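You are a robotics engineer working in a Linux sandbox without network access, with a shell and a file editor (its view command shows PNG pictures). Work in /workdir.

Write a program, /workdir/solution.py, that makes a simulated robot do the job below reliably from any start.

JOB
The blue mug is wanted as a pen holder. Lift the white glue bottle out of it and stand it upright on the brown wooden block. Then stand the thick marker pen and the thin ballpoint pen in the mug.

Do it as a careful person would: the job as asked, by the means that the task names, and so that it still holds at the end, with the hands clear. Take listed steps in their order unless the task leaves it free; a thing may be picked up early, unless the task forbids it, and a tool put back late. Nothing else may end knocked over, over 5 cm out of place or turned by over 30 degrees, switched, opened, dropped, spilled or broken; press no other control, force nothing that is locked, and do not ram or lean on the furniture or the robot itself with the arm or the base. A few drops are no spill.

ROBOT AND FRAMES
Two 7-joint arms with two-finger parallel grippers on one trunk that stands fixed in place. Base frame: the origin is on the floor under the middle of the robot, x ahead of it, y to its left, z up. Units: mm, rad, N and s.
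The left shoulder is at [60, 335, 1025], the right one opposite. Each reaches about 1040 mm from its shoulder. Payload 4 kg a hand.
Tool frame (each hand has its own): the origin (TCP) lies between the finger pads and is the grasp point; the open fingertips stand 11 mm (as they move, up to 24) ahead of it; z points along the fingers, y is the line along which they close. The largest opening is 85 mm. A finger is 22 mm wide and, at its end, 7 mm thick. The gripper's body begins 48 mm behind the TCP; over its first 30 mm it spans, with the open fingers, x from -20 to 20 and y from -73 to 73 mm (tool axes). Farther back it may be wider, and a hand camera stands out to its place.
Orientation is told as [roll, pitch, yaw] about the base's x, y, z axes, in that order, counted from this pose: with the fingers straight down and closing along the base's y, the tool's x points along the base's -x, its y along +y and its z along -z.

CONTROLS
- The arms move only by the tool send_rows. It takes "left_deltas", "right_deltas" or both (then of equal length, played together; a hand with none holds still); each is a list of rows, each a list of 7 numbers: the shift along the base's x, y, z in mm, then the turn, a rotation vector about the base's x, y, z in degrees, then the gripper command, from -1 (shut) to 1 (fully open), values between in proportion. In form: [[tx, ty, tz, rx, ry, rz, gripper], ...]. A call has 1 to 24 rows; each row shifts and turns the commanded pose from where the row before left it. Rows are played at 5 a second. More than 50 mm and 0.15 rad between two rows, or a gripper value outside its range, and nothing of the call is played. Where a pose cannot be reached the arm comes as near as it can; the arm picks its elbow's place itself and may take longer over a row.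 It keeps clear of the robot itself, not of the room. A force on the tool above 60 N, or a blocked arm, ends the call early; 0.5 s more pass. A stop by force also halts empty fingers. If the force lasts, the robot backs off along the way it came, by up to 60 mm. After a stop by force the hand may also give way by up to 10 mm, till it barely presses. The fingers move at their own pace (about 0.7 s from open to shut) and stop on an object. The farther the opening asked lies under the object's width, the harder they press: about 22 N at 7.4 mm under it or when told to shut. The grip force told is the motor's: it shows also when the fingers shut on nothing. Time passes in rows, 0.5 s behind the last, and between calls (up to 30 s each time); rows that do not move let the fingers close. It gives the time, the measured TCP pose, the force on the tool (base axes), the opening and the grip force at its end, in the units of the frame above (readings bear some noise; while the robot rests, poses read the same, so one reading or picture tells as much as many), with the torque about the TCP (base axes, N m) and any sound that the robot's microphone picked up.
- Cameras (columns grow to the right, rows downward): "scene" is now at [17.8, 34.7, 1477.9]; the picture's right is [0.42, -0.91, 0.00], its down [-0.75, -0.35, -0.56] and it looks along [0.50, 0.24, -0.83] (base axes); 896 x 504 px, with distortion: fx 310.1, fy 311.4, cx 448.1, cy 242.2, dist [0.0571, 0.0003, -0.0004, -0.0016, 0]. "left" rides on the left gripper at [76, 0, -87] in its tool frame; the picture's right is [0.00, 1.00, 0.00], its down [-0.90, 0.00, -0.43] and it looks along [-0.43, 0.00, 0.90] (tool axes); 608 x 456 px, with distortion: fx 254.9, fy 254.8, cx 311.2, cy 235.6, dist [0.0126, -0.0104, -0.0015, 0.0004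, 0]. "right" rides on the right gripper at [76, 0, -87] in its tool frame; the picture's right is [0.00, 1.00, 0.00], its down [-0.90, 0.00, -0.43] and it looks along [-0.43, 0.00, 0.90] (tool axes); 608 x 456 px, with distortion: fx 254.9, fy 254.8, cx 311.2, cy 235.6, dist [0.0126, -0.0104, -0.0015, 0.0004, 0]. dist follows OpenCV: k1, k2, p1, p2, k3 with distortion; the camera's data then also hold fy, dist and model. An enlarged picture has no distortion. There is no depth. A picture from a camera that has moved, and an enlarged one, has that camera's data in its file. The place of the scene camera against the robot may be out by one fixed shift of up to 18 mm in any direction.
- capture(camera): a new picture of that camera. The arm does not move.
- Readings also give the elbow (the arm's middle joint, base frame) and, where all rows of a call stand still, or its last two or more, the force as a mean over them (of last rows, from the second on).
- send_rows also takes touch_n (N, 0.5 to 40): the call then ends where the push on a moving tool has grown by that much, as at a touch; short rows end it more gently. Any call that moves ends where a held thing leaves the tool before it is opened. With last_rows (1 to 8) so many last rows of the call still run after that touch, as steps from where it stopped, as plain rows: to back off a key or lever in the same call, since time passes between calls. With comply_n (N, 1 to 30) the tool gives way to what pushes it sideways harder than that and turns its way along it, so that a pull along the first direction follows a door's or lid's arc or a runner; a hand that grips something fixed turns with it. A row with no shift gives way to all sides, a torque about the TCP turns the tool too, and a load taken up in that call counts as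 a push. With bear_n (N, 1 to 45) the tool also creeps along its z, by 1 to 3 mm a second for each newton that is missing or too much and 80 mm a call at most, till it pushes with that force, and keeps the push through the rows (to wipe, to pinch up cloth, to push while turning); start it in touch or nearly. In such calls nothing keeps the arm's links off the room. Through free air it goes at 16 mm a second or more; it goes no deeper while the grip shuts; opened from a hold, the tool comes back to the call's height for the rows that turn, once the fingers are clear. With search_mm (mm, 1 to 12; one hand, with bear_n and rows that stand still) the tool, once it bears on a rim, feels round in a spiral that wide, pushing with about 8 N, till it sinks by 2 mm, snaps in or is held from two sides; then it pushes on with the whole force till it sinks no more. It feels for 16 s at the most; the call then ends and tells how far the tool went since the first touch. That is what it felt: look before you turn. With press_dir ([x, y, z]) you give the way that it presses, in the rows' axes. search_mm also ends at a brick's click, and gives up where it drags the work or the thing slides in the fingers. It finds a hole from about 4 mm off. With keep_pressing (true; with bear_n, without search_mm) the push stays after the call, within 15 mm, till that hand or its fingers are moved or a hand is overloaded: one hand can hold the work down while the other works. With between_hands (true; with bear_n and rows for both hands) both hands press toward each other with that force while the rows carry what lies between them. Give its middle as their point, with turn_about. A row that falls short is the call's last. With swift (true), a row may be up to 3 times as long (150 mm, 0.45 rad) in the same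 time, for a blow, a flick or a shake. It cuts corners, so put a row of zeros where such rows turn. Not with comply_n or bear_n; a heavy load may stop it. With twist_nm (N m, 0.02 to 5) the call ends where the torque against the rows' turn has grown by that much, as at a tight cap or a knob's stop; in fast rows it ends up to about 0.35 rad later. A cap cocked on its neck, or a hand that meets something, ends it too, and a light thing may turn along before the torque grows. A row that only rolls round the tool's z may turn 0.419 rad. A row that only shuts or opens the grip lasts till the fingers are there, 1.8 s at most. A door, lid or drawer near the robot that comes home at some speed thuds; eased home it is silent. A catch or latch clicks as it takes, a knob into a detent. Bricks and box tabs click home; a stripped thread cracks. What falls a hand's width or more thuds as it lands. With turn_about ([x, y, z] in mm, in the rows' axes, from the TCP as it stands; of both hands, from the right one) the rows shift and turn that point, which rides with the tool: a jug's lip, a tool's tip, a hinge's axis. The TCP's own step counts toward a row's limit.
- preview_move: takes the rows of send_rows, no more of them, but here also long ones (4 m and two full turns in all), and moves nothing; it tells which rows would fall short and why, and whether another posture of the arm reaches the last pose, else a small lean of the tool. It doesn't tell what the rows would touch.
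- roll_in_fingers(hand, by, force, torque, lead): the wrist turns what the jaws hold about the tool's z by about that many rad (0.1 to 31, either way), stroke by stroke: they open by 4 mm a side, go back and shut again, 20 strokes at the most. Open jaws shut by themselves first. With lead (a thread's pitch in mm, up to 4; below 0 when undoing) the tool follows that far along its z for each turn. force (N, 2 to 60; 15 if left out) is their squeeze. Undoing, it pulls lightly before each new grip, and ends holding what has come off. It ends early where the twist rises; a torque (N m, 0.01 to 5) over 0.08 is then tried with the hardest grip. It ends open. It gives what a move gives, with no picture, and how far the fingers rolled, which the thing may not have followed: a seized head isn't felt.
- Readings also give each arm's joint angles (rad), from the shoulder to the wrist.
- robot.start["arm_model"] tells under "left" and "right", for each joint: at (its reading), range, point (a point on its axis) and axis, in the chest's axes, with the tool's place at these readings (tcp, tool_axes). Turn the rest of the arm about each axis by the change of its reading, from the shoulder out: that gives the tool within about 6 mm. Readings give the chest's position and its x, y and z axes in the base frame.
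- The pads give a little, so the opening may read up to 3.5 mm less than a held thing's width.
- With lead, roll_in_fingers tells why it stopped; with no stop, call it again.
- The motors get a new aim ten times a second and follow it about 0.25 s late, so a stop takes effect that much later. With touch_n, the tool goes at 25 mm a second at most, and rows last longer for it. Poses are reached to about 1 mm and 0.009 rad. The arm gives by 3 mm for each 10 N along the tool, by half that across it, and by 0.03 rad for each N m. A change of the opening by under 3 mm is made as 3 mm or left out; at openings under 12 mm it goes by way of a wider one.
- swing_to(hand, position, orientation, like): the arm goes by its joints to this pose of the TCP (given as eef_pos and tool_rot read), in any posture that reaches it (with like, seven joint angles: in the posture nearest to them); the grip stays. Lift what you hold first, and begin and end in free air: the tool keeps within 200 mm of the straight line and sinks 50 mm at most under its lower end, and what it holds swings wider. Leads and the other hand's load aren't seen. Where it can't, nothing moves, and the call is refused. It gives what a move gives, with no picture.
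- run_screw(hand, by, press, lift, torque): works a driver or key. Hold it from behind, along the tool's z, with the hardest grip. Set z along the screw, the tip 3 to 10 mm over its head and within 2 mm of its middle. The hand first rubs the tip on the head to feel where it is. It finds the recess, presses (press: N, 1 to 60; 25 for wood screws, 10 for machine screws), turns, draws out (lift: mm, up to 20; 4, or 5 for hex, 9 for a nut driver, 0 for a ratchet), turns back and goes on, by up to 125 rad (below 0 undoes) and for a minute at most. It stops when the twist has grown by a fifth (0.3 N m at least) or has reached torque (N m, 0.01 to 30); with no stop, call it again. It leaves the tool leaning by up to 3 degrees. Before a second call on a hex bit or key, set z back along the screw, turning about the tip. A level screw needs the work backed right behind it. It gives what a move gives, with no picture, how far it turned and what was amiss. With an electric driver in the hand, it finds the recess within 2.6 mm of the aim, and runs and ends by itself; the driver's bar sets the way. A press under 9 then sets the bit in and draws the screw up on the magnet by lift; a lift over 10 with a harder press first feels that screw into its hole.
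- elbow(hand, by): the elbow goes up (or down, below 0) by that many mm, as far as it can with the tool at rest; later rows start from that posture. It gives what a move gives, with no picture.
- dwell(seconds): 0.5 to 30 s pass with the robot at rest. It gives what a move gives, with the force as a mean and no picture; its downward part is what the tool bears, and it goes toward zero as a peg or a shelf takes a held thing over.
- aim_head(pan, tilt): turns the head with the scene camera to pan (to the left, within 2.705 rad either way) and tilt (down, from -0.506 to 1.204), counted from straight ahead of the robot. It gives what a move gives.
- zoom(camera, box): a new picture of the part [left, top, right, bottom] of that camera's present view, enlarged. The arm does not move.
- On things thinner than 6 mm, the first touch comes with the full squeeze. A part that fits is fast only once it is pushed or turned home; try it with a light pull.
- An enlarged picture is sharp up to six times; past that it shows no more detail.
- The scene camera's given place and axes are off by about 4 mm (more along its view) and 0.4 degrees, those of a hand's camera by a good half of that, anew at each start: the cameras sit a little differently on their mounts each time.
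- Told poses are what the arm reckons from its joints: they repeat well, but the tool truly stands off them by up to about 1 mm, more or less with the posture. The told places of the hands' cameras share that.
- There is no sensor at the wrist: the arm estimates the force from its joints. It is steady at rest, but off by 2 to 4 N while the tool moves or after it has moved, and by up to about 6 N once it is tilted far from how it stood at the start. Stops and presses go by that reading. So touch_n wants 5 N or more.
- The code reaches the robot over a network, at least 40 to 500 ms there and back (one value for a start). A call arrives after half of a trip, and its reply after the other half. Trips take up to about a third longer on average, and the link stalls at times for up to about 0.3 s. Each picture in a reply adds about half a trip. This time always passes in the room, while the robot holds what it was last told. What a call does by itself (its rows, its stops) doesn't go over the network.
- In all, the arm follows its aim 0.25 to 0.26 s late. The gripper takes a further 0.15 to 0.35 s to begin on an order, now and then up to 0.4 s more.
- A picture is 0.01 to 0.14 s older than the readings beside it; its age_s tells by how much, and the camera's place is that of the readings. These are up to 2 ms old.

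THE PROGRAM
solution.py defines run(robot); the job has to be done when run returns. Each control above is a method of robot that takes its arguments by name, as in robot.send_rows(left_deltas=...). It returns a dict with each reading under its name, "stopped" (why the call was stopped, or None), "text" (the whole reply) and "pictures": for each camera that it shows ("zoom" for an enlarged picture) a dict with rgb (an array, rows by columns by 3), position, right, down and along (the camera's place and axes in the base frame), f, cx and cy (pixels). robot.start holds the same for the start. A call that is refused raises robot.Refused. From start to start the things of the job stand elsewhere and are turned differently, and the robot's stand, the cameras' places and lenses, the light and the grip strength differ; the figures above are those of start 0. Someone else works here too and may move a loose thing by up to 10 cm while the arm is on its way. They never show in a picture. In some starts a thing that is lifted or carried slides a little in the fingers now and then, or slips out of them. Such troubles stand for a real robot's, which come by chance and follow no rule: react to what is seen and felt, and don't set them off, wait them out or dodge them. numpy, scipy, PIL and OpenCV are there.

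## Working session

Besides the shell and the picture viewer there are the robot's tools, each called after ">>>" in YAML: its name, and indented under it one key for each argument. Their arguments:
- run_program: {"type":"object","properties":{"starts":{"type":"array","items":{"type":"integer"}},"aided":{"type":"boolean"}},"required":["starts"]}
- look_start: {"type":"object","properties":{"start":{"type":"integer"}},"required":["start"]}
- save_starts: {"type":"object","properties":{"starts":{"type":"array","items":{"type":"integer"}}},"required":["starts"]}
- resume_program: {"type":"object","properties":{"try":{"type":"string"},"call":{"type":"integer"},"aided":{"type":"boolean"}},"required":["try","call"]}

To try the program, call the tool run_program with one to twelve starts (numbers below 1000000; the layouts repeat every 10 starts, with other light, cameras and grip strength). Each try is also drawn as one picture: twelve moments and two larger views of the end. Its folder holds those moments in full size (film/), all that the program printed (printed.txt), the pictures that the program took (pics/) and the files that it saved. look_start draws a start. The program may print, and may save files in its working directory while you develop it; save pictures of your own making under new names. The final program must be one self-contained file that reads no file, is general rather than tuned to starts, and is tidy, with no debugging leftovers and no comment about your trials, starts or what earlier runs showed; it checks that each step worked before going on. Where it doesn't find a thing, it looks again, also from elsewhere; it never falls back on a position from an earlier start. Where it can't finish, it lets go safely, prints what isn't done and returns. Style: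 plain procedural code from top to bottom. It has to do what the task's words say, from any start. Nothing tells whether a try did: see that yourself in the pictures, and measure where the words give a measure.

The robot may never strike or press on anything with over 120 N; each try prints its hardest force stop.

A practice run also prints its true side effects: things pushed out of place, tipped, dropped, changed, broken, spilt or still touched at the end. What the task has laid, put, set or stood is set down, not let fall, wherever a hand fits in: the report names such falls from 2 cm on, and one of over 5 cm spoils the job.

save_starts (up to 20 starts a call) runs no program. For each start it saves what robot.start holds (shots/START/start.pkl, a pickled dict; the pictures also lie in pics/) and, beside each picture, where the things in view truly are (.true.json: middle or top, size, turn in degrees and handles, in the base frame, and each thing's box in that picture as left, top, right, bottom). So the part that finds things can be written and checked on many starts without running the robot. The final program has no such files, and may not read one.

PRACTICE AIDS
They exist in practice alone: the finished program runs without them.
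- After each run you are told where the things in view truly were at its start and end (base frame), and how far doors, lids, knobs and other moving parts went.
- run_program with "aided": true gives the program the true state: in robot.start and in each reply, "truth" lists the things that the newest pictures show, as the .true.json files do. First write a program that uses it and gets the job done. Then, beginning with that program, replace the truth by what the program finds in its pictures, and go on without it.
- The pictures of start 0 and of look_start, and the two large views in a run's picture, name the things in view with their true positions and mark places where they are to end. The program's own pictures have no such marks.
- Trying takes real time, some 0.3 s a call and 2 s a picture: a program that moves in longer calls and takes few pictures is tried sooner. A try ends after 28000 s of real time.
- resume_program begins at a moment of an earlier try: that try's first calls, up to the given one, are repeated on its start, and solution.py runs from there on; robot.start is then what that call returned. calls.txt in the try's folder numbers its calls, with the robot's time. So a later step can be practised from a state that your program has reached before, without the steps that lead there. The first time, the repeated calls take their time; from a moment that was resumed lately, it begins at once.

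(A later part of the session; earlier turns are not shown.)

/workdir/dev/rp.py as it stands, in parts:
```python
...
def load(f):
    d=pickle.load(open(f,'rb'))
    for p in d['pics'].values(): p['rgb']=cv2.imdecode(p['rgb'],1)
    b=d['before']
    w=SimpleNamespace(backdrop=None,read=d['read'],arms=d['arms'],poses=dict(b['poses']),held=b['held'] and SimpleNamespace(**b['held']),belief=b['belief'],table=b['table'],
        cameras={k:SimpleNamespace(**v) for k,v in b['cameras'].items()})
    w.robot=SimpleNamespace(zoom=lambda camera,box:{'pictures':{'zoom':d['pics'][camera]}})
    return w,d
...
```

>>> run_program:
  starts: [610,611,612,613,614,615,616,617,618,619]

```text
start 610: the program ran to its end; ended at 227 s after 127 calls; force stops 0; side effects: none; picture: runs/047_start610/film.png
truly, at the start (base frame, mm): glue bottle middle [770.0, 120.0, 859.0], turned -90.0 degrees; burnishing block middle [834.0, -59.0, 776.0], turned -85.0 degrees; marker pen middle [594.0, -38.0, 774.0], turned -115.0 degrees; mug middle [770.0, 102.0, 812.0], turned -90.0 degrees; ballpoint pen middle [670.0, -40.0, 769.0], turned -90.0 degrees; scrubbing brush middle [707.0, -210.0, 802.0], turned 0.0 degrees
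truly, at the end (base frame, mm): glue bottle middle [835.0, -57.0, 874.0], turned -101.0 degrees; burnishing block middle [834.0, -59.0, 776.0], turned -85.0 degrees; marker pen middle [792.0, 118.0, 840.0], turned 155.0 degrees; mug middle [770.0, 102.0, 812.0], turned -90.0 degrees; ballpoint pen middle [781.0, 101.0, 829.0], turned 169.0 degrees; scrubbing brush middle [707.0, -210.0, 802.0], turned 0.0 degrees
truly, parts that move: desk lamp switch slides from 0 (shut) to 2 (open) mm: -0 at the start, -0 to -0 on the way, -0 at the end
Done: the glue bottle stands on the block, and both pens stand in the mug.

start 611: the program ran to its end; ended at 269 s after 146 calls; force stops 0; side effects: none; picture: runs/047_start611/film.png
truly, at the start (base frame, mm): glue bottle middle [820.0, 120.0, 859.0], turned -90.0 degrees; burnishing block middle [866.0, -79.0, 776.0], turned -21.0 degrees; marker pen middle [677.0, 226.0, 774.0], turned -153.0 degrees; mug middle [820.0, 102.0, 812.0], turned -90.0 degrees; ballpoint pen middle [720.0, -40.0, 769.0], turned -90.0 degrees
truly, at the end (base frame, mm): glue bottle middle [868.0, -80.0, 874.0], turned -66.0 degrees; burnishing block middle [866.0, -79.0, 776.0], turned -21.0 degrees; marker pen middle [839.0, 125.0, 839.0], turned 7.0 degrees; mug middle [820.0, 102.0, 812.0], turned -90.0 degrees; ballpoint pen middle [835.0, 105.0, 828.0], turned -160.0 degrees; scrubbing brush middle [757.0, -210.0, 802.0], turned 0.0 degrees
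truly, parts that move: desk lamp switch slides from 0 (shut) to 2 (open) mm: -0 at the start, -0 to -0 on the way, -0 at the end
The bottle has slid down and hangs by its nozzle.
The bottle is not held well enough to be carried.
Done: the glue bottle stands on the block, and both pens stand in the mug.

start 612: the program ran to its end; ended at 564 s after 275 calls; force stops 0; side effects: none; picture: runs/047_start612/film.png
truly, at the start (base frame, mm): glue bottle middle [820.0, 70.0, 859.0], turned -90.0 degrees; burnishing block middle [917.0, 100.0, 776.0], turned -85.0 degrees; marker pen middle [641.0, -152.0, 774.0], turned 123.0 degrees; mug middle [820.0, 52.0, 812.0], turned -90.0 degrees; ballpoint pen middle [720.0, -90.0, 769.0], turned -90.0 degrees
truly, at the end (base frame, mm): glue bottle middle [917.0, 99.0, 874.0], turned -79.0 degrees; burnishing block middle [917.0, 100.0, 776.0], turned -85.0 degrees; marker pen middle [835.0, 51.0, 839.0], turned -60.0 degrees; mug middle [818.0, 48.0, 812.0], turned -92.0 degrees; ballpoint pen middle [797.0, 55.0, 830.0], turned 30.0 degrees; scrubbing brush middle [757.0, -260.0, 802.0], turned 0.0 degrees
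truly, parts that move: desk lamp switch slides from 0 (shut) to 2 (open) mm: -0 at the start, -0 to -0 on the way, -0 at the end
The bottle has slid down and hangs by its nozzle.
The bottle is not held well enough to be carried.
The bottle has slid down and hangs by its nozzle.
The bottle is not held well enough to be carried.
The bottle has slid down and hangs by its nozzle.
The bottle is not held well enough to be carried.
The marker has left the fingers.
The marker has left the fingers.
The marker has left the fingers.
Done: the glue bottle stands on the block, and both pens stand in the mug.

start 613: the program ran to its end; ended at 294 s after 165 calls; force stops 0; side effects: none; picture: runs/047_start613/film.png
truly, at the start (base frame, mm): glue bottle middle [720.0, 70.0, 859.0], turned -90.0 degrees; burnishing block middle [715.0, -96.0, 776.0], turned -92.0 degrees; marker pen middle [561.0, -74.0, 774.0], turned 60.0 degrees; mug middle [720.0, 52.0, 812.0], turned -90.0 degrees; ballpoint pen middle [620.0, -90.0, 769.0], turned -90.0 degrees; scrubbing brush middle [657.0, -260.0, 802.0], turned 0.0 degrees
truly, at the end (base frame, mm): glue bottle middle [717.0, -94.0, 874.0], turned -95.0 degrees; burnishing block middle [715.0, -96.0, 776.0], turned -92.0 degrees; marker pen middle [739.0, 66.0, 839.0], turned -22.0 degrees; mug middle [720.0, 52.0, 812.0], turned -90.0 degrees; ballpoint pen middle [729.0, 51.0, 829.0], turned 168.0 degrees; scrubbing brush middle [657.0, -260.0, 802.0], turned 0.0 degrees; belt blank middle [690.0, 456.0, 737.0], its own corners [[1100.0, 463.0, 770.0], [486.0, 473.0, 771.0], [466.0, 453.0, 489.0], [1010.0, 433.0, 773.0]], 100% lying open; belt blank middle [703.0, 433.0, 733.0], its own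 corners [[1125.0, 423.0, 761.0], [496.0, 471.0, 765.0], [486.0, 376.0, 491.0], [1036.0, 398.0, 769.0]], 100% lying open; belt blank middle [687.0, 447.0, 726.0], its own corners [[1102.0, 452.0, 761.0], [476.0, 438.0, 618.0], [482.0, 370.0, 459.0], [1015.0, 421.0, 772.0]], 100% lying open; belt blank middle [702.0, 460.0, 734.0], its own corners [[1127.0, 455.0, 762.0], [471.0, 423.0, 489.0], [470.0, 405.0, 494.0], [1035.0, 434.0, 770.0]], 100% lying open; belt blank middle [723.0, 438.0, 731.0], its own corners [[1180.0, 431.0, 761.0], [491.0, 474.0, 764.0], [484.0, 380.0, 473.0], [1119.0, 413.0, 766.0]], 100% lying open; belt blank middle [703.0, 432.0, 718.0], its own corners [[1143.0, 408.0, 761.0], [492.0, 462.0, 761.0], [488.0, 434.0, 418.0], [1083.0, 389.0, 761.0]], 100% lying open; belt blank middle [692.0, 498.0, 717.0], its own corners [[1063.0, 488.0, 772.0], [424.0, 524.0, 695.0], [422.0, 495.0, 389.0], [1152.0, 460.0, 766.0]], 100% lying open; belt blank middle [670.0, 447.0, 692.0], its own corners [[1093.0, 437.0, 769.0], [452.0, 493.0, 588.0], [455.0, 462.0, 319.0], [761.0, 398.0, 766.0]], 100% lying open; belt blank middle [721.0, 471.0, 730.0], its own corners [[1180.0, 467.0, 761.0], [470.0, 444.0, 463.0], [470.0, 426.0, 466.0], [1029.0, 449.0, 770.0]], 100% lying open
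Done: the glue bottle stands on the block, and both pens stand in the mug.

start 614: the program ran to its end; ended at 307 s after 155 calls; force stops 0; side effects: none; picture: runs/047_start614/film.png
truly, at the start (base frame, mm): glue bottle middle [720.0, 20.0, 859.0], turned -90.0 degrees; burnishing block middle [748.0, -173.0, 776.0], turned 145.0 degrees; marker pen middle [566.0, 81.0, 774.0], turned 113.0 degrees; mug middle [720.0, 2.0, 812.0], turned -90.0 degrees; ballpoint pen middle [620.0, -140.0, 769.0], turned -90.0 degrees; scrubbing brush middle [657.0, -310.0, 802.0], turned 0.0 degrees
truly, at the end (base frame, mm): glue bottle middle [750.0, -173.0, 874.0], turned -70.0 degrees; burnishing block middle [748.0, -173.0, 776.0], turned 145.0 degrees; marker pen middle [726.0, 39.0, 838.0], turned -122.0 degrees; mug middle [720.0, 2.0, 812.0], turned -90.0 degrees; ballpoint pen middle [728.0, 17.0, 822.0], turned -126.0 degrees; scrubbing brush middle [657.0, -310.0, 802.0], turned 0.0 degrees; belt blank middle [690.0, 406.0, 737.0], its own corners [[1100.0, 413.0, 770.0], [486.0, 423.0, 771.0], [466.0, 403.0, 489.0], [1010.0, 383.0, 773.0]], 100% lying open; belt blank middle [687.0, 397.0, 726.0], its own corners [[1102.0, 402.0, 761.0], [476.0, 388.0, 618.0], [482.0, 320.0, 459.0], [1015.0, 371.0, 772.0]], 100% lying open; belt blank middle [702.0, 410.0, 734.0], its own corners [[1127.0, 405.0, 762.0], [471.0, 373.0, 489.0], [470.0, 355.0, 494.0], [1035.0, 384.0, 770.0]], 100% lying open; belt blank middle [703.0, 383.0, 733.0], its own corners [[1125.0, 373.0, 761.0], [496.0, 421.0, 765.0], [486.0, 326.0, 491.0], [1036.0, 348.0, 769.0]], 100% lying open; belt blank middle [692.0, 448.0, 717.0], its own corners [[1063.0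, 438.0, 772.0], [424.0, 474.0, 695.0], [422.0, 445.0, 389.0], [1152.0, 410.0, 766.0]], 100% lying open; belt blank middle [723.0, 388.0, 731.0], its own corners [[1180.0, 381.0, 761.0], [491.0, 424.0, 764.0], [484.0, 330.0, 473.0], [1119.0, 363.0, 766.0]], 100% lying open; belt blank middle [701.0, 457.0, 718.0], its own corners [[1164.0, 472.0, 768.0], [425.0, 475.0, 404.0], [426.0, 457.0, 403.0], [983.0, 432.0, 770.0]], 100% lying open; belt blank middle [692.0, 433.0, 718.0], its own corners [[707.0, 456.0, 766.0], [465.0, 437.0, 540.0], [470.0, 406.0, 410.0], [1044.0, 409.0, 770.0]], 100% lying open; belt blank middle [670.0, 397.0, 692.0], its own corners [[1093.0, 387.0, 769.0], [452.0, 443.0, 588.0], [455.0, 412.0, 319.0], [761.0, 348.0, 766.0]], 100% lying open; belt blank middle [703.0, 382.0, 718.0], its own corners [[1143.0, 358.0, 761.0], [492.0, 412.0, 761.0], [488.0, 384.0, 418.0], [1083.0, 339.0, 761.0]], 100% lying open
The ballpoint has left the fingers.
Done: the glue bottle stands on the block, and both pens stand in the mug.

start 615: the program ran to its end; ended at 251 s after 149 calls; force stops 0; side effects: none; picture: runs/047_start615/film.png
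truly, at the start (base frame, mm): glue bottle middle [820.0, 70.0, 859.0], turned -90.0 degrees; burnishing block middle [887.0, -125.0, 776.0], turned 177.0 degrees; marker pen middle [634.0, -50.0, 774.0], turned 72.0 degrees; mug middle [820.0, 52.0, 812.0], turned -90.0 degrees; ballpoint pen middle [720.0, -90.0, 769.0], turned -90.0 degrees
truly, at the end (base frame, mm): glue bottle middle [889.0, -124.0, 874.0], turned -133.0 degrees; burnishing block middle [887.0, -125.0, 776.0], turned 177.0 degrees; marker pen middle [837.0, 79.0, 838.0], turned -140.0 degrees; mug middle [820.0, 52.0, 812.0], turned -90.0 degrees; ballpoint pen middle [820.0, 86.0, 825.0], turned -151.0 degrees; scrubbing brush middle [757.0, -260.0, 802.0], turned 0.0 degrees
truly, parts that move: desk lamp switch slides from 0 (shut) to 2 (open) mm: -0 at the start, -0 to -0 on the way, -0 at the end
Done: the glue bottle stands on the block, and both pens stand in the mug.

start 616: the program ran to its end; ended at 322 s after 178 calls; force stops 0; side effects: none; picture: runs/047_start616/film.png
truly, at the start (base frame, mm): glue bottle middle [770.0, 20.0, 859.0], turned -90.0 degrees; burnishing block middle [894.0, -84.0, 776.0], turned 97.0 degrees; marker pen middle [585.0, 33.0, 774.0], turned -84.0 degrees; mug middle [770.0, 2.0, 812.0], turned -90.0 degrees; ballpoint pen middle [670.0, -140.0, 769.0], turned -90.0 degrees
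truly, at the end (base frame, mm): glue bottle middle [895.0, -81.0, 874.0], turned -94.0 degrees; burnishing block middle [894.0, -84.0, 776.0], turned 97.0 degrees; marker pen middle [785.0, 7.0, 839.0], turned 146.0 degrees; mug middle [770.0, 2.0, 812.0], turned -90.0 degrees; ballpoint pen middle [790.0, 22.0, 828.0], turned 134.0 degrees; scrubbing brush middle [707.0, -310.0, 802.0], turned 0.0 degrees; belt blank middle [740.0, 406.0, 737.0], its own corners [[1150.0, 413.0, 770.0], [536.0, 423.0, 771.0], [516.0, 403.0, 489.0], [1060.0, 383.0, 773.0]], 100% lying open; belt blank middle [737.0, 397.0, 726.0], its own corners [[1152.0, 402.0, 761.0], [526.0, 388.0, 618.0], [532.0, 320.0, 459.0], [1065.0, 371.0, 772.0]], 100% lying open
truly, parts that move: desk lamp switch slides from 0 (shut) to 2 (open) mm: -0 at the start, -0 to -0 on the way, -0 at the end; kitchen scale tare button slides from 0 (shut) to 2 (open) mm: -0 at the start, -0 to -0 on the way, -0 at the end
The ballpoint has left the fingers.
The ballpoint has left the fingers.
Done: the glue bottle stands on the block, and both pens stand in the mug.

start 617: the program ran to its end; ended at 355 s after 171 calls; force stops 0; side effects: none; picture: runs/047_start617/film.png
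truly, at the start (base frame, mm): glue bottle middle [770.0, 20.0, 859.0], turned -90.0 degrees; burnishing block middle [832.0, -177.0, 776.0], turned 155.0 degrees; marker pen middle [631.0, 42.0, 774.0], turned -123.0 degrees; mug middle [770.0, 2.0, 812.0], turned -90.0 degrees; ballpoint pen middle [670.0, -140.0, 769.0], turned -90.0 degrees; scrubbing brush middle [707.0, -310.0, 802.0], turned 0.0 degrees
truly, at the end (base frame, mm): glue bottle middle [833.0, -176.0, 874.0], turned -136.0 degrees; burnishing block middle [832.0, -177.0, 776.0], turned 155.0 degrees; marker pen middle [785.0, 7.0, 839.0], turned 141.0 degrees; mug middle [770.0, 2.0, 812.0], turned -90.0 degrees; ballpoint pen middle [789.0, 23.0, 827.0], turned 133.0 degrees; scrubbing brush middle [707.0, -310.0, 802.0], turned 0.0 degrees; belt blank middle [740.0, 406.0, 737.0], its own corners [[1150.0, 413.0, 770.0], [536.0, 423.0, 771.0], [516.0, 403.0, 489.0], [1060.0, 383.0, 773.0]], 100% lying open; belt blank middle [737.0, 397.0, 726.0], its own corners [[1152.0, 402.0, 761.0], [526.0, 388.0, 618.0], [532.0, 320.0, 459.0], [1065.0, 371.0, 772.0]], 100% lying open
truly, parts that move: desk lamp switch slides from 0 (shut) to 2 (open) mm: -0 at the start, -0 to -0 on the way, -0 at the end
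The ballpoint is not held well enough to be carried.
The ballpoint has left the fingers.
Done: the glue bottle stands on the block, and both pens stand in the mug.

start 618: the program ran to its end; ended at 277 s after 127 calls; force stops 0; side effects: none; picture: runs/047_start618/film.png
truly, at the start (base frame, mm): glue bottle middle [820.0, 120.0, 859.0], turned -90.0 degrees; burnishing block middle [918.0, -76.0, 776.0], turned 91.0 degrees; marker pen middle [652.0, 195.0, 774.0], turned 74.0 degrees; mug middle [820.0, 102.0, 812.0], turned -90.0 degrees; ballpoint pen middle [720.0, -40.0, 769.0], turned -90.0 degrees
truly, at the end (base frame, mm): glue bottle middle [915.0, -75.0, 874.0], turned -88.0 degrees; burnishing block middle [918.0, -76.0, 776.0], turned 91.0 degrees; marker pen middle [842.0, 124.0, 840.0], turned 177.0 degrees; mug middle [820.0, 102.0, 812.0], turned -90.0 degrees; ballpoint pen middle [833.0, 136.0, 828.0], turned -176.0 degrees; scrubbing brush middle [757.0, -210.0, 802.0], turned 0.0 degrees
truly, parts that move: desk lamp switch slides from 0 (shut) to 2 (open) mm: -0 at the start, -0 to -0 on the way, -0 at the end
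Done: the glue bottle stands on the block, and both pens stand in the mug.

start 619: the program ran to its end; ended at 240 s after 128 calls; force stops 0; side effects: none; picture: runs/047_start619/film.png
truly, at the start (base frame, mm): glue bottle middle [770.0, 70.0, 859.0], turned -90.0 degrees; burnishing block middle [852.0, -129.0, 776.0], turned 46.0 degrees; marker pen middle [681.0, 182.0, 774.0], turned 1.0 degrees; mug middle [770.0, 52.0, 812.0], turned -90.0 degrees; ballpoint pen middle [670.0, -90.0, 769.0], turned -90.0 degrees; scrubbing brush middle [707.0, -260.0, 802.0], turned 0.0 degrees
truly, at the end (base frame, mm): glue bottle middle [852.0, -127.0, 874.0], turned -114.0 degrees; burnishing block middle [852.0, -129.0, 776.0], turned 46.0 degrees; marker pen middle [779.0, 71.0, 839.0], turned 45.0 degrees; mug middle [770.0, 52.0, 812.0], turned -90.0 degrees; ballpoint pen middle [760.0, 93.0, 830.0], turned -60.0 degrees; scrubbing brush middle [707.0, -260.0, 802.0], turned 0.0 degrees
truly, parts that move: desk lamp switch slides from 0 (shut) to 2 (open) mm: -0 at the start, -0 to -0 on the way, -0 at the end
Done: the glue bottle stands on the block, and both pens stand in the mug.
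```

```bash
cd /workdir; cmp solution.py dev/clean.py && echo same; wc -l solution.py; md5sum solution.py; cp solution.py my/final_047.py; ls runs/047_start612 runs/047_start612/film; for s in 610 611 612 613 614 615 616 617 618 619; do echo "$s: $(tr '\n' '|' < runs/047_start$s/printed.txt | cut -c1-400)"; done
```

```text
same
1306 solution.py
e4410b3675a3d1ab0f7d5bcb20bb305a  solution.py
runs/047_start612:
calls.txt
film
film.png
pics
printed.txt
solution.py

runs/047_start612/film:
00_0s.png
01_25s.png
02_51s.png
03_83s.png
04_106s.png
05_138s.png
06_175s.png
07_223s.png
08_280s.png
09_377s.png
10_473s.png
11_564s.png
610: Done: the glue bottle stands on the block, and both pens stand in the mug.|
611: The bottle has slid down and hangs by its nozzle.|The bottle is not held well enough to be carried.|Done: the glue bottle stands on the block, and both pens stand in the mug.|
612: The bottle has slid down and hangs by its nozzle.|The bottle is not held well enough to be carried.|The bottle has slid down and hangs by its nozzle.|The bottle is not held well enough to be carried.|The bottle has slid down and hangs by its nozzle.|The bottle is not held well enough to be carried.|The marker has left the fingers.|The marker has left the fingers.|The marker has left the fingers.|D
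613: Done: the glue bottle stands on the block, and both pens stand in the mug.|
614: The ballpoint has left the fingers.|Done: the glue bottle stands on the block, and both pens stand in the mug.|
615: Done: the glue bottle stands on the block, and both pens stand in the mug.|
616: The ballpoint has left the fingers.|The ballpoint has left the fingers.|Done: the glue bottle stands on the block, and both pens stand in the mug.|
617: The ballpoint is not held well enough to be carried.|The ballpoint has left the fingers.|Done: the glue bottle stands on the block, and both pens stand in the mug.|
618: Done: the glue bottle stands on the block, and both pens stand in the mug.|
619: Done: the glue bottle stands on the block, and both pens stand in the mug.|
```

View /workdir/runs/047_start612/film.png

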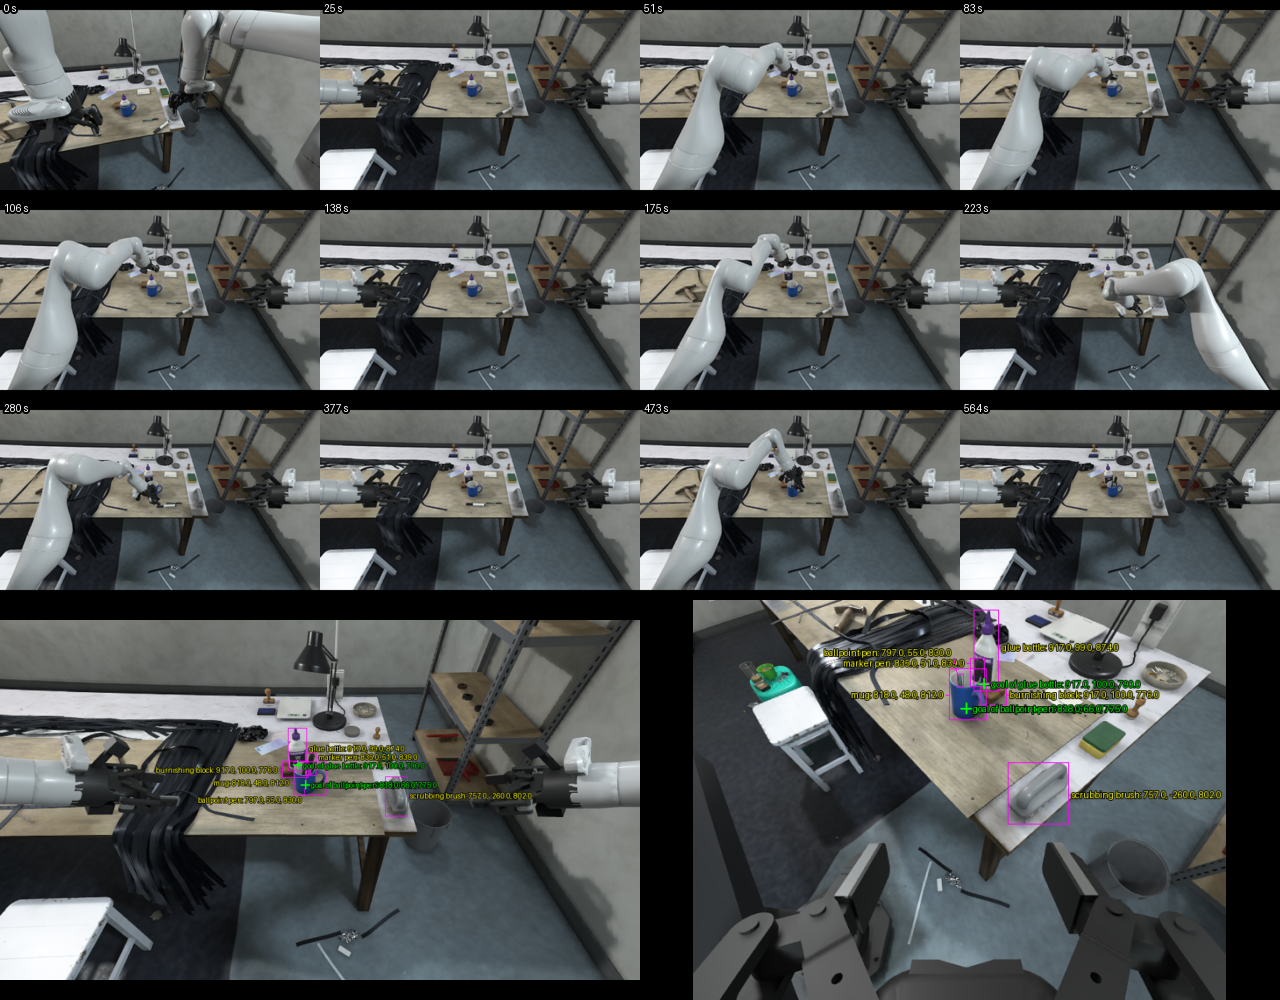

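```bash
cd /workdir; python - <<'EOF'
import glob,cv2,json,numpy as np
ends={610:(770,120,834,-59),611:(820,120,866,-79),612:(818,66,917,100),613:(720,70,715,-96),614:(720,20,748,-173),615:(820,70,887,-125),616:(770,20,894,-84),617:(770,20,832,-177),618:(820,120,918,-76),619:(770,70,852,-129)}
tiles=[]
for s,(mx,my,bx,by) in ends.items():
    fs=sorted(glob.glob(f'runs/047_start{s}/pics/*_zoom.png'))[-3:]
    f=fs[0]; p=json.load(open(f[:-4]+'.json')); im=cv2.imread(f)
    R=np.array([p['right'],p['down'],p['along']])
    P=np.array([[mx,my,765],[mx,my,930],[bx,by,765],[bx,by,975]],float)
    q=(P-p['position'])@R.T; px=q[:,:2]/q[:,2:]*p['f']+(p['cx'],p['cy'])
    c=(px.min(0)+px.max(0))/2; h=np.ptp(px,axis=0).max()/2+60*p['f']/q[:,2].mean()
    M=np.array([[1,0,h-c[0]],[0,1,h-c[1]]])*150/h
    t=cv2.warpAffine(im,M,(300,300),flags=cv2.INTER_CUBIC); cv2.putText(t,str(s),(5,20),0,0.7,(0,255,255),2); tiles.append(t)
cv2.imwrite('my/ends047.png',np.vstack([np.hstack(tiles[:5]),np.hstack(tiles[5:])]))
EOF
```

```text
(no output)
```

View /workdir/my/ends047.png

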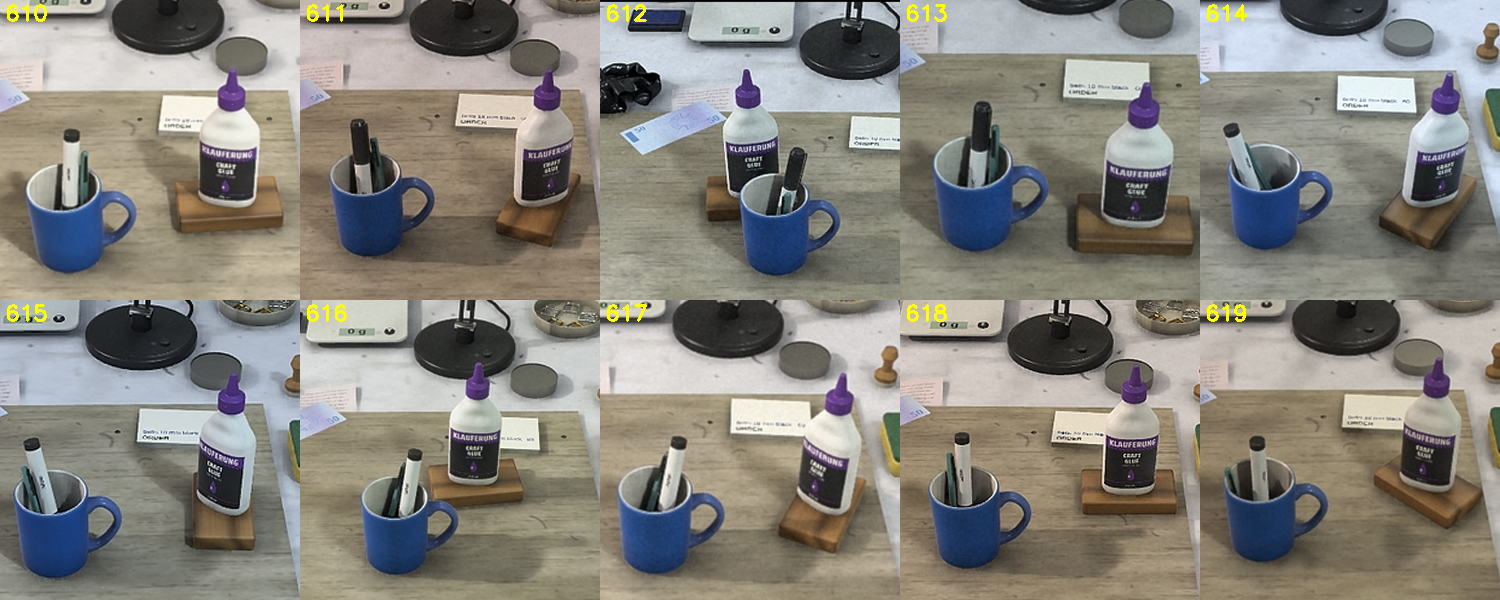

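>>> run_program:
  starts: [720,721,722,723,724,725,726,727,728,729]

```text
start 720: the program ran to its end; ended at 307 s after 181 calls; force stops 0; side effects: none; picture: runs/048_start720/film.png
truly, at the start (base frame, mm): glue bottle middle [770.0, 120.0, 859.0], turned -90.0 degrees; burnishing block middle [834.0, -59.0, 776.0], turned -85.0 degrees; marker pen middle [594.0, -38.0, 774.0], turned -115.0 degrees; mug middle [770.0, 102.0, 812.0], turned -90.0 degrees; ballpoint pen middle [670.0, -40.0, 769.0], turned -90.0 degrees; scrubbing brush middle [707.0, -210.0, 802.0], turned 0.0 degrees
truly, at the end (base frame, mm): glue bottle middle [834.0, -59.0, 874.0], turned -99.0 degrees; burnishing block middle [834.0, -59.0, 776.0], turned -85.0 degrees; marker pen middle [789.0, 113.0, 839.0], turned 141.0 degrees; mug middle [770.0, 102.0, 812.0], turned -90.0 degrees; ballpoint pen middle [749.0, 108.0, 830.0], turned 28.0 degrees; scrubbing brush middle [707.0, -210.0, 802.0], turned 0.0 degrees
truly, parts that move: desk lamp switch slides from 0 (shut) to 2 (open) mm: -0 at the start, -0 to -0 on the way, -0 at the end
The bottle has slid down and hangs by its nozzle.
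The bottle is not held well enough to be carried.
The bottle has slid down and hangs by its nozzle.
The bottle is not held well enough to be carried.
Done: the glue bottle stands on the block, and both pens stand in the mug.

start 721: the program ran to its end; ended at 229 s after 133 calls; force stops 0; side effects: none; picture: runs/048_start721/film.png
truly, at the start (base frame, mm): glue bottle middle [820.0, 120.0, 859.0], turned -90.0 degrees; burnishing block middle [866.0, -79.0, 776.0], turned -21.0 degrees; marker pen middle [677.0, 226.0, 774.0], turned -153.0 degrees; mug middle [820.0, 102.0, 812.0], turned -90.0 degrees; ballpoint pen middle [720.0, -40.0, 769.0], turned -90.0 degrees; scrubbing brush middle [757.0, -210.0, 802.0], turned 0.0 degrees
truly, at the end (base frame, mm): glue bottle middle [867.0, -77.0, 874.0], turned -141.0 degrees; burnishing block middle [866.0, -79.0, 776.0], turned -21.0 degrees; marker pen middle [839.0, 124.0, 839.0], turned 11.0 degrees; mug middle [820.0, 102.0, 812.0], turned -90.0 degrees; ballpoint pen middle [838.0, 106.0, 829.0], turned -155.0 degrees; scrubbing brush middle [757.0, -210.0, 802.0], turned 0.0 degrees
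truly, parts that move: desk lamp switch slides from 0 (shut) to 2 (open) mm: -0 at the start, -0 to -0 on the way, -0 at the end
Done: the glue bottle stands on the block, and both pens stand in the mug.

start 722: the program ran to its end; ended at 234 s after 137 calls; force stops 0; side effects: none; picture: runs/048_start722/film.png
truly, at the start (base frame, mm): glue bottle middle [820.0, 70.0, 859.0], turned -90.0 degrees; burnishing block middle [917.0, 100.0, 776.0], turned -85.0 degrees; marker pen middle [641.0, -152.0, 774.0], turned 123.0 degrees; mug middle [820.0, 52.0, 812.0], turned -90.0 degrees; ballpoint pen middle [720.0, -90.0, 769.0], turned -90.0 degrees
truly, at the end (base frame, mm): glue bottle middle [918.0, 100.0, 874.0], turned -87.0 degrees; burnishing block middle [917.0, 100.0, 776.0], turned -85.0 degrees; marker pen middle [829.0, 88.0, 839.0], turned 54.0 degrees; mug middle [820.0, 52.0, 812.0], turned -90.0 degrees; ballpoint pen middle [822.0, 46.0, 830.0], turned 93.0 degrees; scrubbing brush middle [757.0, -260.0, 802.0], turned 0.0 degrees
truly, parts that move: desk lamp switch slides from 0 (shut) to 2 (open) mm: -0 at the start, -0 to -0 on the way, -0 at the end
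Done: the glue bottle stands on the block, and both pens stand in the mug.

start 723: the program ran to its end; ended at 356 s after 165 calls; force stops 0; side effects: none; picture: runs/048_start723/film.png
truly, at the start (base frame, mm): glue bottle middle [720.0, 70.0, 859.0], turned -90.0 degrees; burnishing block middle [715.0, -96.0, 776.0], turned -92.0 degrees; marker pen middle [561.0, -74.0, 774.0], turned 60.0 degrees; mug middle [720.0, 52.0, 812.0], turned -90.0 degrees; ballpoint pen middle [620.0, -90.0, 769.0], turned -90.0 degrees; scrubbing brush middle [657.0, -260.0, 802.0], turned 0.0 degrees
truly, at the end (base frame, mm): glue bottle middle [716.0, -95.0, 874.0], turned -96.0 degrees; burnishing block middle [715.0, -96.0, 776.0], turned -92.0 degrees; marker pen middle [735.0, 56.0, 839.0], turned -47.0 degrees; mug middle [720.0, 52.0, 812.0], turned -90.0 degrees; ballpoint pen middle [714.0, 53.0, 827.0], turned 110.0 degrees; scrubbing brush middle [657.0, -260.0, 802.0], turned 0.0 degrees; belt blank middle [690.0, 456.0, 737.0], its own corners [[1100.0, 464.0, 770.0], [486.0, 474.0, 771.0], [466.0, 453.0, 489.0], [1010.0, 433.0, 773.0]], 100% lying open; belt blank middle [703.0, 433.0, 733.0], its own corners [[1125.0, 423.0, 761.0], [496.0, 471.0, 765.0], [486.0, 376.0, 491.0], [1036.0, 398.0, 769.0]], 100% lying open; belt blank middle [687.0, 447.0, 726.0], its own corners [[1102.0, 452.0, 761.0], [476.0, 438.0, 618.0], [482.0, 370.0, 459.0], [1015.0, 421.0, 772.0]], 100% lying open; belt blank middle [702.0, 460.0, 734.0], its own corners [[1127.0, 455.0, 762.0], [471.0, 423.0, 489.0], [470.0, 405.0, 494.0], [1035.0, 434.0, 770.0]], 100% lying open; belt blank middle [723.0, 439.0, 731.0], its own corners [[1180.0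, 432.0, 761.0], [491.0, 474.0, 764.0], [484.0, 380.0, 473.0], [1119.0, 413.0, 766.0]], 100% lying open; belt blank middle [703.0, 432.0, 718.0], its own corners [[1143.0, 408.0, 761.0], [492.0, 462.0, 761.0], [488.0, 434.0, 418.0], [1083.0, 390.0, 761.0]], 100% lying open; belt blank middle [692.0, 498.0, 717.0], its own corners [[1063.0, 489.0, 772.0], [424.0, 524.0, 695.0], [422.0, 495.0, 389.0], [1152.0, 460.0, 766.0]], 100% lying open; belt blank middle [670.0, 447.0, 692.0], its own corners [[1093.0, 437.0, 769.0], [452.0, 493.0, 588.0], [455.0, 462.0, 319.0], [761.0, 398.0, 766.0]], 100% lying open; belt blank middle [720.0, 471.0, 730.0], its own corners [[1180.0, 468.0, 761.0], [470.0, 444.0, 463.0], [470.0, 426.0, 466.0], [1029.0, 449.0, 770.0]], 100% lying open
Done: the glue bottle stands on the block, and both pens stand in the mug.

start 724: the program ran to its end; ended at 225 s after 126 calls; force stops 0; side effects: none; picture: runs/048_start724/film.png
truly, at the start (base frame, mm): glue bottle middle [720.0, 20.0, 859.0], turned -90.0 degrees; burnishing block middle [748.0, -173.0, 776.0], turned 145.0 degrees; marker pen middle [566.0, 81.0, 774.0], turned 113.0 degrees; mug middle [720.0, 2.0, 812.0], turned -90.0 degrees; ballpoint pen middle [620.0, -140.0, 769.0], turned -90.0 degrees
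truly, at the end (base frame, mm): glue bottle middle [748.0, -173.0, 874.0], turned -69.0 degrees; burnishing block middle [748.0, -173.0, 776.0], turned 145.0 degrees; marker pen middle [725.0, 40.0, 839.0], turned -109.0 degrees; mug middle [720.0, 2.0, 812.0], turned -90.0 degrees; ballpoint pen middle [729.0, 18.0, 822.0], turned -119.0 degrees; scrubbing brush middle [657.0, -310.0, 802.0], turned 0.0 degrees; belt blank middle [690.0, 406.0, 737.0], its own corners [[1100.0, 413.0, 770.0], [486.0, 423.0, 771.0], [466.0, 403.0, 489.0], [1010.0, 383.0, 773.0]], 100% lying open; belt blank middle [687.0, 397.0, 726.0], its own corners [[1102.0, 402.0, 761.0], [476.0, 388.0, 618.0], [482.0, 320.0, 459.0], [1015.0, 371.0, 772.0]], 100% lying open; belt blank middle [702.0, 410.0, 734.0], its own corners [[1127.0, 405.0, 762.0], [471.0, 373.0, 489.0], [470.0, 355.0, 494.0], [1035.0, 384.0, 770.0]], 100% lying open; belt blank middle [703.0, 383.0, 733.0], its own corners [[1125.0, 373.0, 761.0], [496.0, 421.0, 765.0], [486.0, 326.0, 491.0], [1036.0, 348.0, 769.0]], 100% lying open; belt blank middle [692.0, 448.0, 717.0], its own corners [[1063.0, 438.0, 772.0], [424.0, 474.0, 695.0], [422.0, 445.0, 389.0], [1152.0, 410.0, 766.0]], 100% lying open; belt blank middle [723.0, 388.0, 731.0], its own corners [[1180.0, 381.0, 761.0], [491.0, 424.0, 764.0], [484.0, 330.0, 473.0], [1119.0, 363.0, 766.0]], 100% lying open; belt blank middle [701.0, 457.0, 718.0], its own corners [[1164.0, 472.0, 768.0], [425.0, 475.0, 404.0], [426.0, 457.0, 403.0], [983.0, 432.0, 770.0]], 100% lying open; belt blank middle [692.0, 433.0, 718.0], its own corners [[707.0, 456.0, 766.0], [465.0, 437.0, 540.0], [470.0, 406.0, 410.0], [1044.0, 409.0, 770.0]], 100% lying open; belt blank middle [670.0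, 397.0, 692.0], its own corners [[1093.0, 387.0, 769.0], [452.0, 443.0, 588.0], [455.0, 412.0, 319.0], [761.0, 348.0, 766.0]], 100% lying open; belt blank middle [703.0, 382.0, 718.0], its own corners [[1143.0, 358.0, 761.0], [492.0, 412.0, 761.0], [488.0, 384.0, 418.0], [1083.0, 339.0, 761.0]], 100% lying open
Done: the glue bottle stands on the block, and both pens stand in the mug.

start 725: the program ran to its end; ended at 242 s after 130 calls; force stops 0; side effects: none; picture: runs/048_start725/film.png
truly, at the start (base frame, mm): glue bottle middle [820.0, 70.0, 859.0], turned -90.0 degrees; burnishing block middle [887.0, -125.0, 776.0], turned 177.0 degrees; marker pen middle [634.0, -50.0, 774.0], turned 72.0 degrees; mug middle [820.0, 52.0, 812.0], turned -90.0 degrees; ballpoint pen middle [720.0, -90.0, 769.0], turned -90.0 degrees
truly, at the end (base frame, mm): glue bottle middle [887.0, -124.0, 874.0], turned -133.0 degrees; burnishing block middle [887.0, -125.0, 776.0], turned 177.0 degrees; marker pen middle [840.0, 79.0, 840.0], turned -141.0 degrees; mug middle [820.0, 52.0, 812.0], turned -90.0 degrees; ballpoint pen middle [832.0, 56.0, 828.0], turned 163.0 degrees; scrubbing brush middle [757.0, -260.0, 802.0], turned 0.0 degrees
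truly, parts that move: desk lamp switch slides from 0 (shut) to 2 (open) mm: -0 at the start, -0 to -0 on the way, -0 at the end
Done: the glue bottle stands on the block, and both pens stand in the mug.

start 726: the program ran to its end; ended at 235 s after 128 calls; force stops 0; side effects: none; picture: runs/048_start726/film.png
truly, at the start (base frame, mm): glue bottle middle [770.0, 20.0, 859.0], turned -90.0 degrees; burnishing block middle [894.0, -84.0, 776.0], turned 98.0 degrees; marker pen middle [585.0, 33.0, 774.0], turned -83.0 degrees; mug middle [770.0, 2.0, 812.0], turned -90.0 degrees; ballpoint pen middle [670.0, -140.0, 769.0], turned -90.0 degrees
truly, at the end (base frame, mm): glue bottle middle [895.0, -82.0, 874.0], turned -91.0 degrees; burnishing block middle [894.0, -84.0, 776.0], turned 97.0 degrees; marker pen middle [789.0, 12.0, 839.0], turned 155.0 degrees; mug middle [770.0, 2.0, 812.0], turned -90.0 degrees; ballpoint pen middle [746.0, 13.0, 830.0], turned 30.0 degrees; scrubbing brush middle [707.0, -310.0, 802.0], turned 0.0 degrees; belt blank middle [740.0, 406.0, 737.0], its own corners [[1150.0, 414.0, 770.0], [536.0, 424.0, 771.0], [516.0, 403.0, 489.0], [1060.0, 383.0, 773.0]], 100% lying open; belt blank middle [737.0, 397.0, 726.0], its own corners [[1152.0, 402.0, 761.0], [526.0, 388.0, 618.0], [532.0, 320.0, 459.0], [1065.0, 371.0, 772.0]], 100% lying open
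truly, parts that move: desk lamp switch slides from 0 (shut) to 2 (open) mm: -0 at the start, -0 to -0 on the way, -0 at the end; kitchen scale tare button slides from 0 (shut) to 2 (open) mm: -0 at the start, -0 to -0 on the way, -0 at the end
Done: the glue bottle stands on the block, and both pens stand in the mug.

start 727: the program ran to its end; ended at 232 s after 131 calls; force stops 0; side effects: none; picture: runs/048_start727/film.png
truly, at the start (base frame, mm): glue bottle middle [770.0, 20.0, 859.0], turned -90.0 degrees; burnishing block middle [832.0, -177.0, 776.0], turned 155.0 degrees; marker pen middle [631.0, 42.0, 774.0], turned -123.0 degrees; mug middle [770.0, 2.0, 812.0], turned -90.0 degrees; ballpoint pen middle [670.0, -140.0, 769.0], turned -90.0 degrees
truly, at the end (base frame, mm): glue bottle middle [830.0, -177.0, 874.0], turned -135.0 degrees; burnishing block middle [832.0, -177.0, 776.0], turned 155.0 degrees; marker pen middle [790.0, 16.0, 839.0], turned 10.0 degrees; mug middle [770.0, 2.0, 812.0], turned -90.0 degrees; ballpoint pen middle [771.0, 30.0, 822.0], turned -172.0 degrees; scrubbing brush middle [707.0, -310.0, 802.0], turned 0.0 degrees; belt blank middle [740.0, 406.0, 737.0], its own corners [[1150.0, 413.0, 770.0], [536.0, 423.0, 771.0], [516.0, 403.0, 489.0], [1060.0, 383.0, 773.0]], 100% lying open; belt blank middle [737.0, 397.0, 726.0], its own corners [[1152.0, 402.0, 761.0], [526.0, 388.0, 618.0], [532.0, 320.0, 459.0], [1065.0, 371.0, 772.0]], 100% lying open
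truly, parts that move: desk lamp switch slides from 0 (shut) to 2 (open) mm: -0 at the start, -0 to -0 on the way, -0 at the end
Done: the glue bottle stands on the block, and both pens stand in the mug.

start 728: the program ran to its end; ended at 225 s after 127 calls; force stops 0; side effects: none; picture: runs/048_start728/film.png
truly, at the start (base frame, mm): glue bottle middle [820.0, 120.0, 859.0], turned -90.0 degrees; burnishing block middle [918.0, -76.0, 776.0], turned 91.0 degrees; marker pen middle [652.0, 195.0, 774.0], turned 74.0 degrees; mug middle [820.0, 102.0, 812.0], turned -90.0 degrees; ballpoint pen middle [720.0, -40.0, 769.0], turned -90.0 degrees; scrubbing brush middle [757.0, -210.0, 802.0], turned 0.0 degrees
truly, at the end (base frame, mm): glue bottle middle [919.0, -75.0, 874.0], turned -87.0 degrees; burnishing block middle [918.0, -76.0, 776.0], turned 91.0 degrees; marker pen middle [838.0, 109.0, 840.0], turned 156.0 degrees; mug middle [820.0, 102.0, 812.0], turned -90.0 degrees; ballpoint pen middle [839.0, 125.0, 828.0], turned 151.0 degrees; scrubbing brush middle [757.0, -210.0, 802.0], turned 0.0 degrees
truly, parts that move: desk lamp switch slides from 0 (shut) to 2 (open) mm: -0 at the start, -0 to -0 on the way, -0 at the end
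Done: the glue bottle stands on the block, and both pens stand in the mug.

start 729: the program ran to its end; ended at 232 s after 138 calls; force stops 0; side effects: none; picture: runs/048_start729/film.png
truly, at the start (base frame, mm): glue bottle middle [770.0, 70.0, 859.0], turned -90.0 degrees; burnishing block middle [852.0, -129.0, 776.0], turned 46.0 degrees; marker pen middle [681.0, 182.0, 774.0], turned 1.0 degrees; mug middle [770.0, 52.0, 812.0], turned -90.0 degrees; ballpoint pen middle [670.0, -90.0, 769.0], turned -90.0 degrees
truly, at the end (base frame, mm): glue bottle middle [852.0, -126.0, 874.0], turned -115.0 degrees; burnishing block middle [852.0, -129.0, 776.0], turned 46.0 degrees; marker pen middle [784.0, 86.0, 839.0], turned -131.0 degrees; mug middle [770.0, 52.0, 812.0], turned -90.0 degrees; ballpoint pen middle [790.0, 69.0, 828.0], turned -132.0 degrees; scrubbing brush middle [707.0, -260.0, 802.0], turned 0.0 degrees
truly, parts that move: desk lamp switch slides from 0 (shut) to 2 (open) mm: -0 at the start, -0 to -0 on the way, -0 at the end
Done: the glue bottle stands on the block, and both pens stand in the mug.
```

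```bash
cd /workdir; python - <<'EOF'
import glob,cv2,json,numpy as np
L={0:(770,120,834,-59),1:(820,120,866,-79),2:(820,70,917,100),3:(720,70,715,-96),4:(720,20,748,-173),5:(820,70,887,-125),6:(770,20,894,-84),7:(770,20,832,-177),8:(820,120,918,-76),9:(770,70,852,-129)}
tiles=[]
for k,(mx,my,bx,by) in L.items():
    s=720+k
    f=sorted(glob.glob(f'runs/048_start{s}/pics/*_zoom.png'))[-3]; p=json.load(open(f[:-4]+'.json')); im=cv2.imread(f)
    R=np.array([p['right'],p['down'],p['along']])
    P=np.array([[mx,my,765],[mx,my,930],[bx,by,765],[bx,by,975]],float)
    q=(P-p['position'])@R.T; px=q[:,:2]/q[:,2:]*p['f']+(p['cx'],p['cy'])
    c=(px.min(0)+px.max(0))/2; h=np.ptp(px,axis=0).max()/2+60*p['f']/q[:,2].mean()
    M=np.array([[1,0,h-c[0]],[0,1,h-c[1]]])*150/h
    t=cv2.warpAffine(im,M,(300,300),flags=cv2.INTER_CUBIC); cv2.putText(t,str(s),(5,20),0,0.7,(0,255,255),2); tiles.append(t)
cv2.imwrite('my/ends048.png',np.vstack([np.hstack(tiles[:5]),np.hstack(tiles[5:])]))
EOF
md5sum solution.py runs/047_start610/solution.py runs/048_start729/solution.py
for r in runs/047_start* runs/048_start*; do echo "$r calls=$(wc -l < $r/calls.txt) slid=$(grep -c 'slid down' $r/printed.txt) left=$(grep -c 'left the fingers' $r/printed.txt) poor=$(grep -c 'not held well' $r/printed.txt)"; done; head -20 runs/048_start723/calls.txt | cut -c1-200
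```

```text
e4410b3675a3d1ab0f7d5bcb20bb305a  solution.py
e4410b3675a3d1ab0f7d5bcb20bb305a  runs/047_start610/solution.py
e4410b3675a3d1ab0f7d5bcb20bb305a  runs/048_start729/solution.py
runs/047_start610 calls=127 slid=0 left=0 poor=0
runs/047_start611 calls=146 slid=1 left=0 poor=1
runs/047_start612 calls=275 slid=3 left=3 poor=3
runs/047_start613 calls=165 slid=0 left=0 poor=0
runs/047_start614 calls=155 slid=0 left=1 poor=0
runs/047_start615 calls=149 slid=0 left=0 poor=0
runs/047_start616 calls=178 slid=0 left=2 poor=0
runs/047_start617 calls=171 slid=0 left=1 poor=1
runs/047_start618 calls=127 slid=0 left=0 poor=0
runs/047_start619 calls=128 slid=0 left=0 poor=0
runs/048_start720 calls=181 slid=2 left=0 poor=2
runs/048_start721 calls=133 slid=0 left=0 poor=0
runs/048_start722 calls=137 slid=0 left=0 poor=0
runs/048_start723 calls=165 slid=0 left=0 poor=0
runs/048_start724 calls=126 slid=0 left=0 poor=0
runs/048_start725 calls=130 slid=0 left=0 poor=0
runs/048_start726 calls=128 slid=0 left=0 poor=0
runs/048_start727 calls=131 slid=0 left=0 poor=0
runs/048_start728 calls=127 slid=0 left=0 poor=0
runs/048_start729 calls=138 slid=0 left=0 poor=0
1 1.4 s aim_head
2 7.4 s send_rows
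3 12.6 s send_rows
4 13.0 s zoom
5 13.5 s zoom
6 14.0 s zoom
7 15.9 s zoom
8 16.5 s zoom
9 17.1 s zoom
10 24.9 s preview_move
11 29.3 s send_rows
12 29.7 s zoom
13 30.3 s zoom
14 30.9 s zoom
15 34.4 s send_rows
16 38.2 s send_rows
17 41.4 s send_rows
18 43.2 s send_rows
19 45.8 s send_rows
20 46.1 s zoom
```

View /workdir/my/ends048.png

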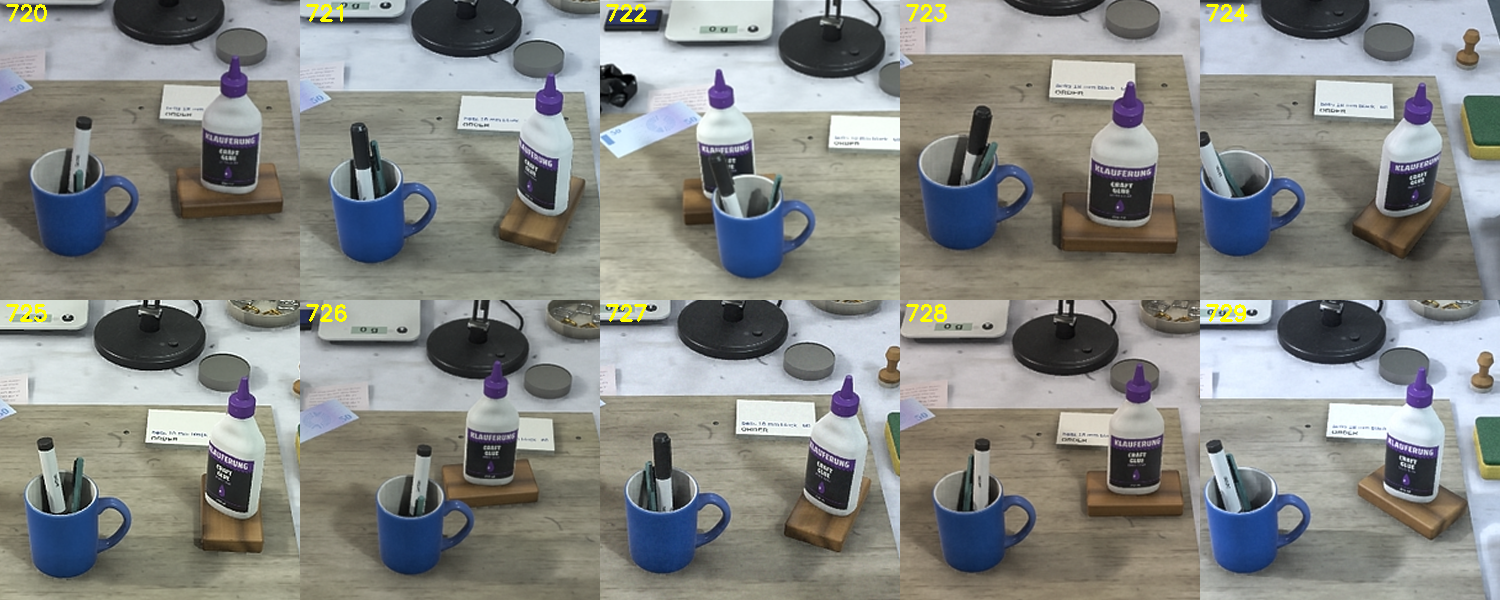

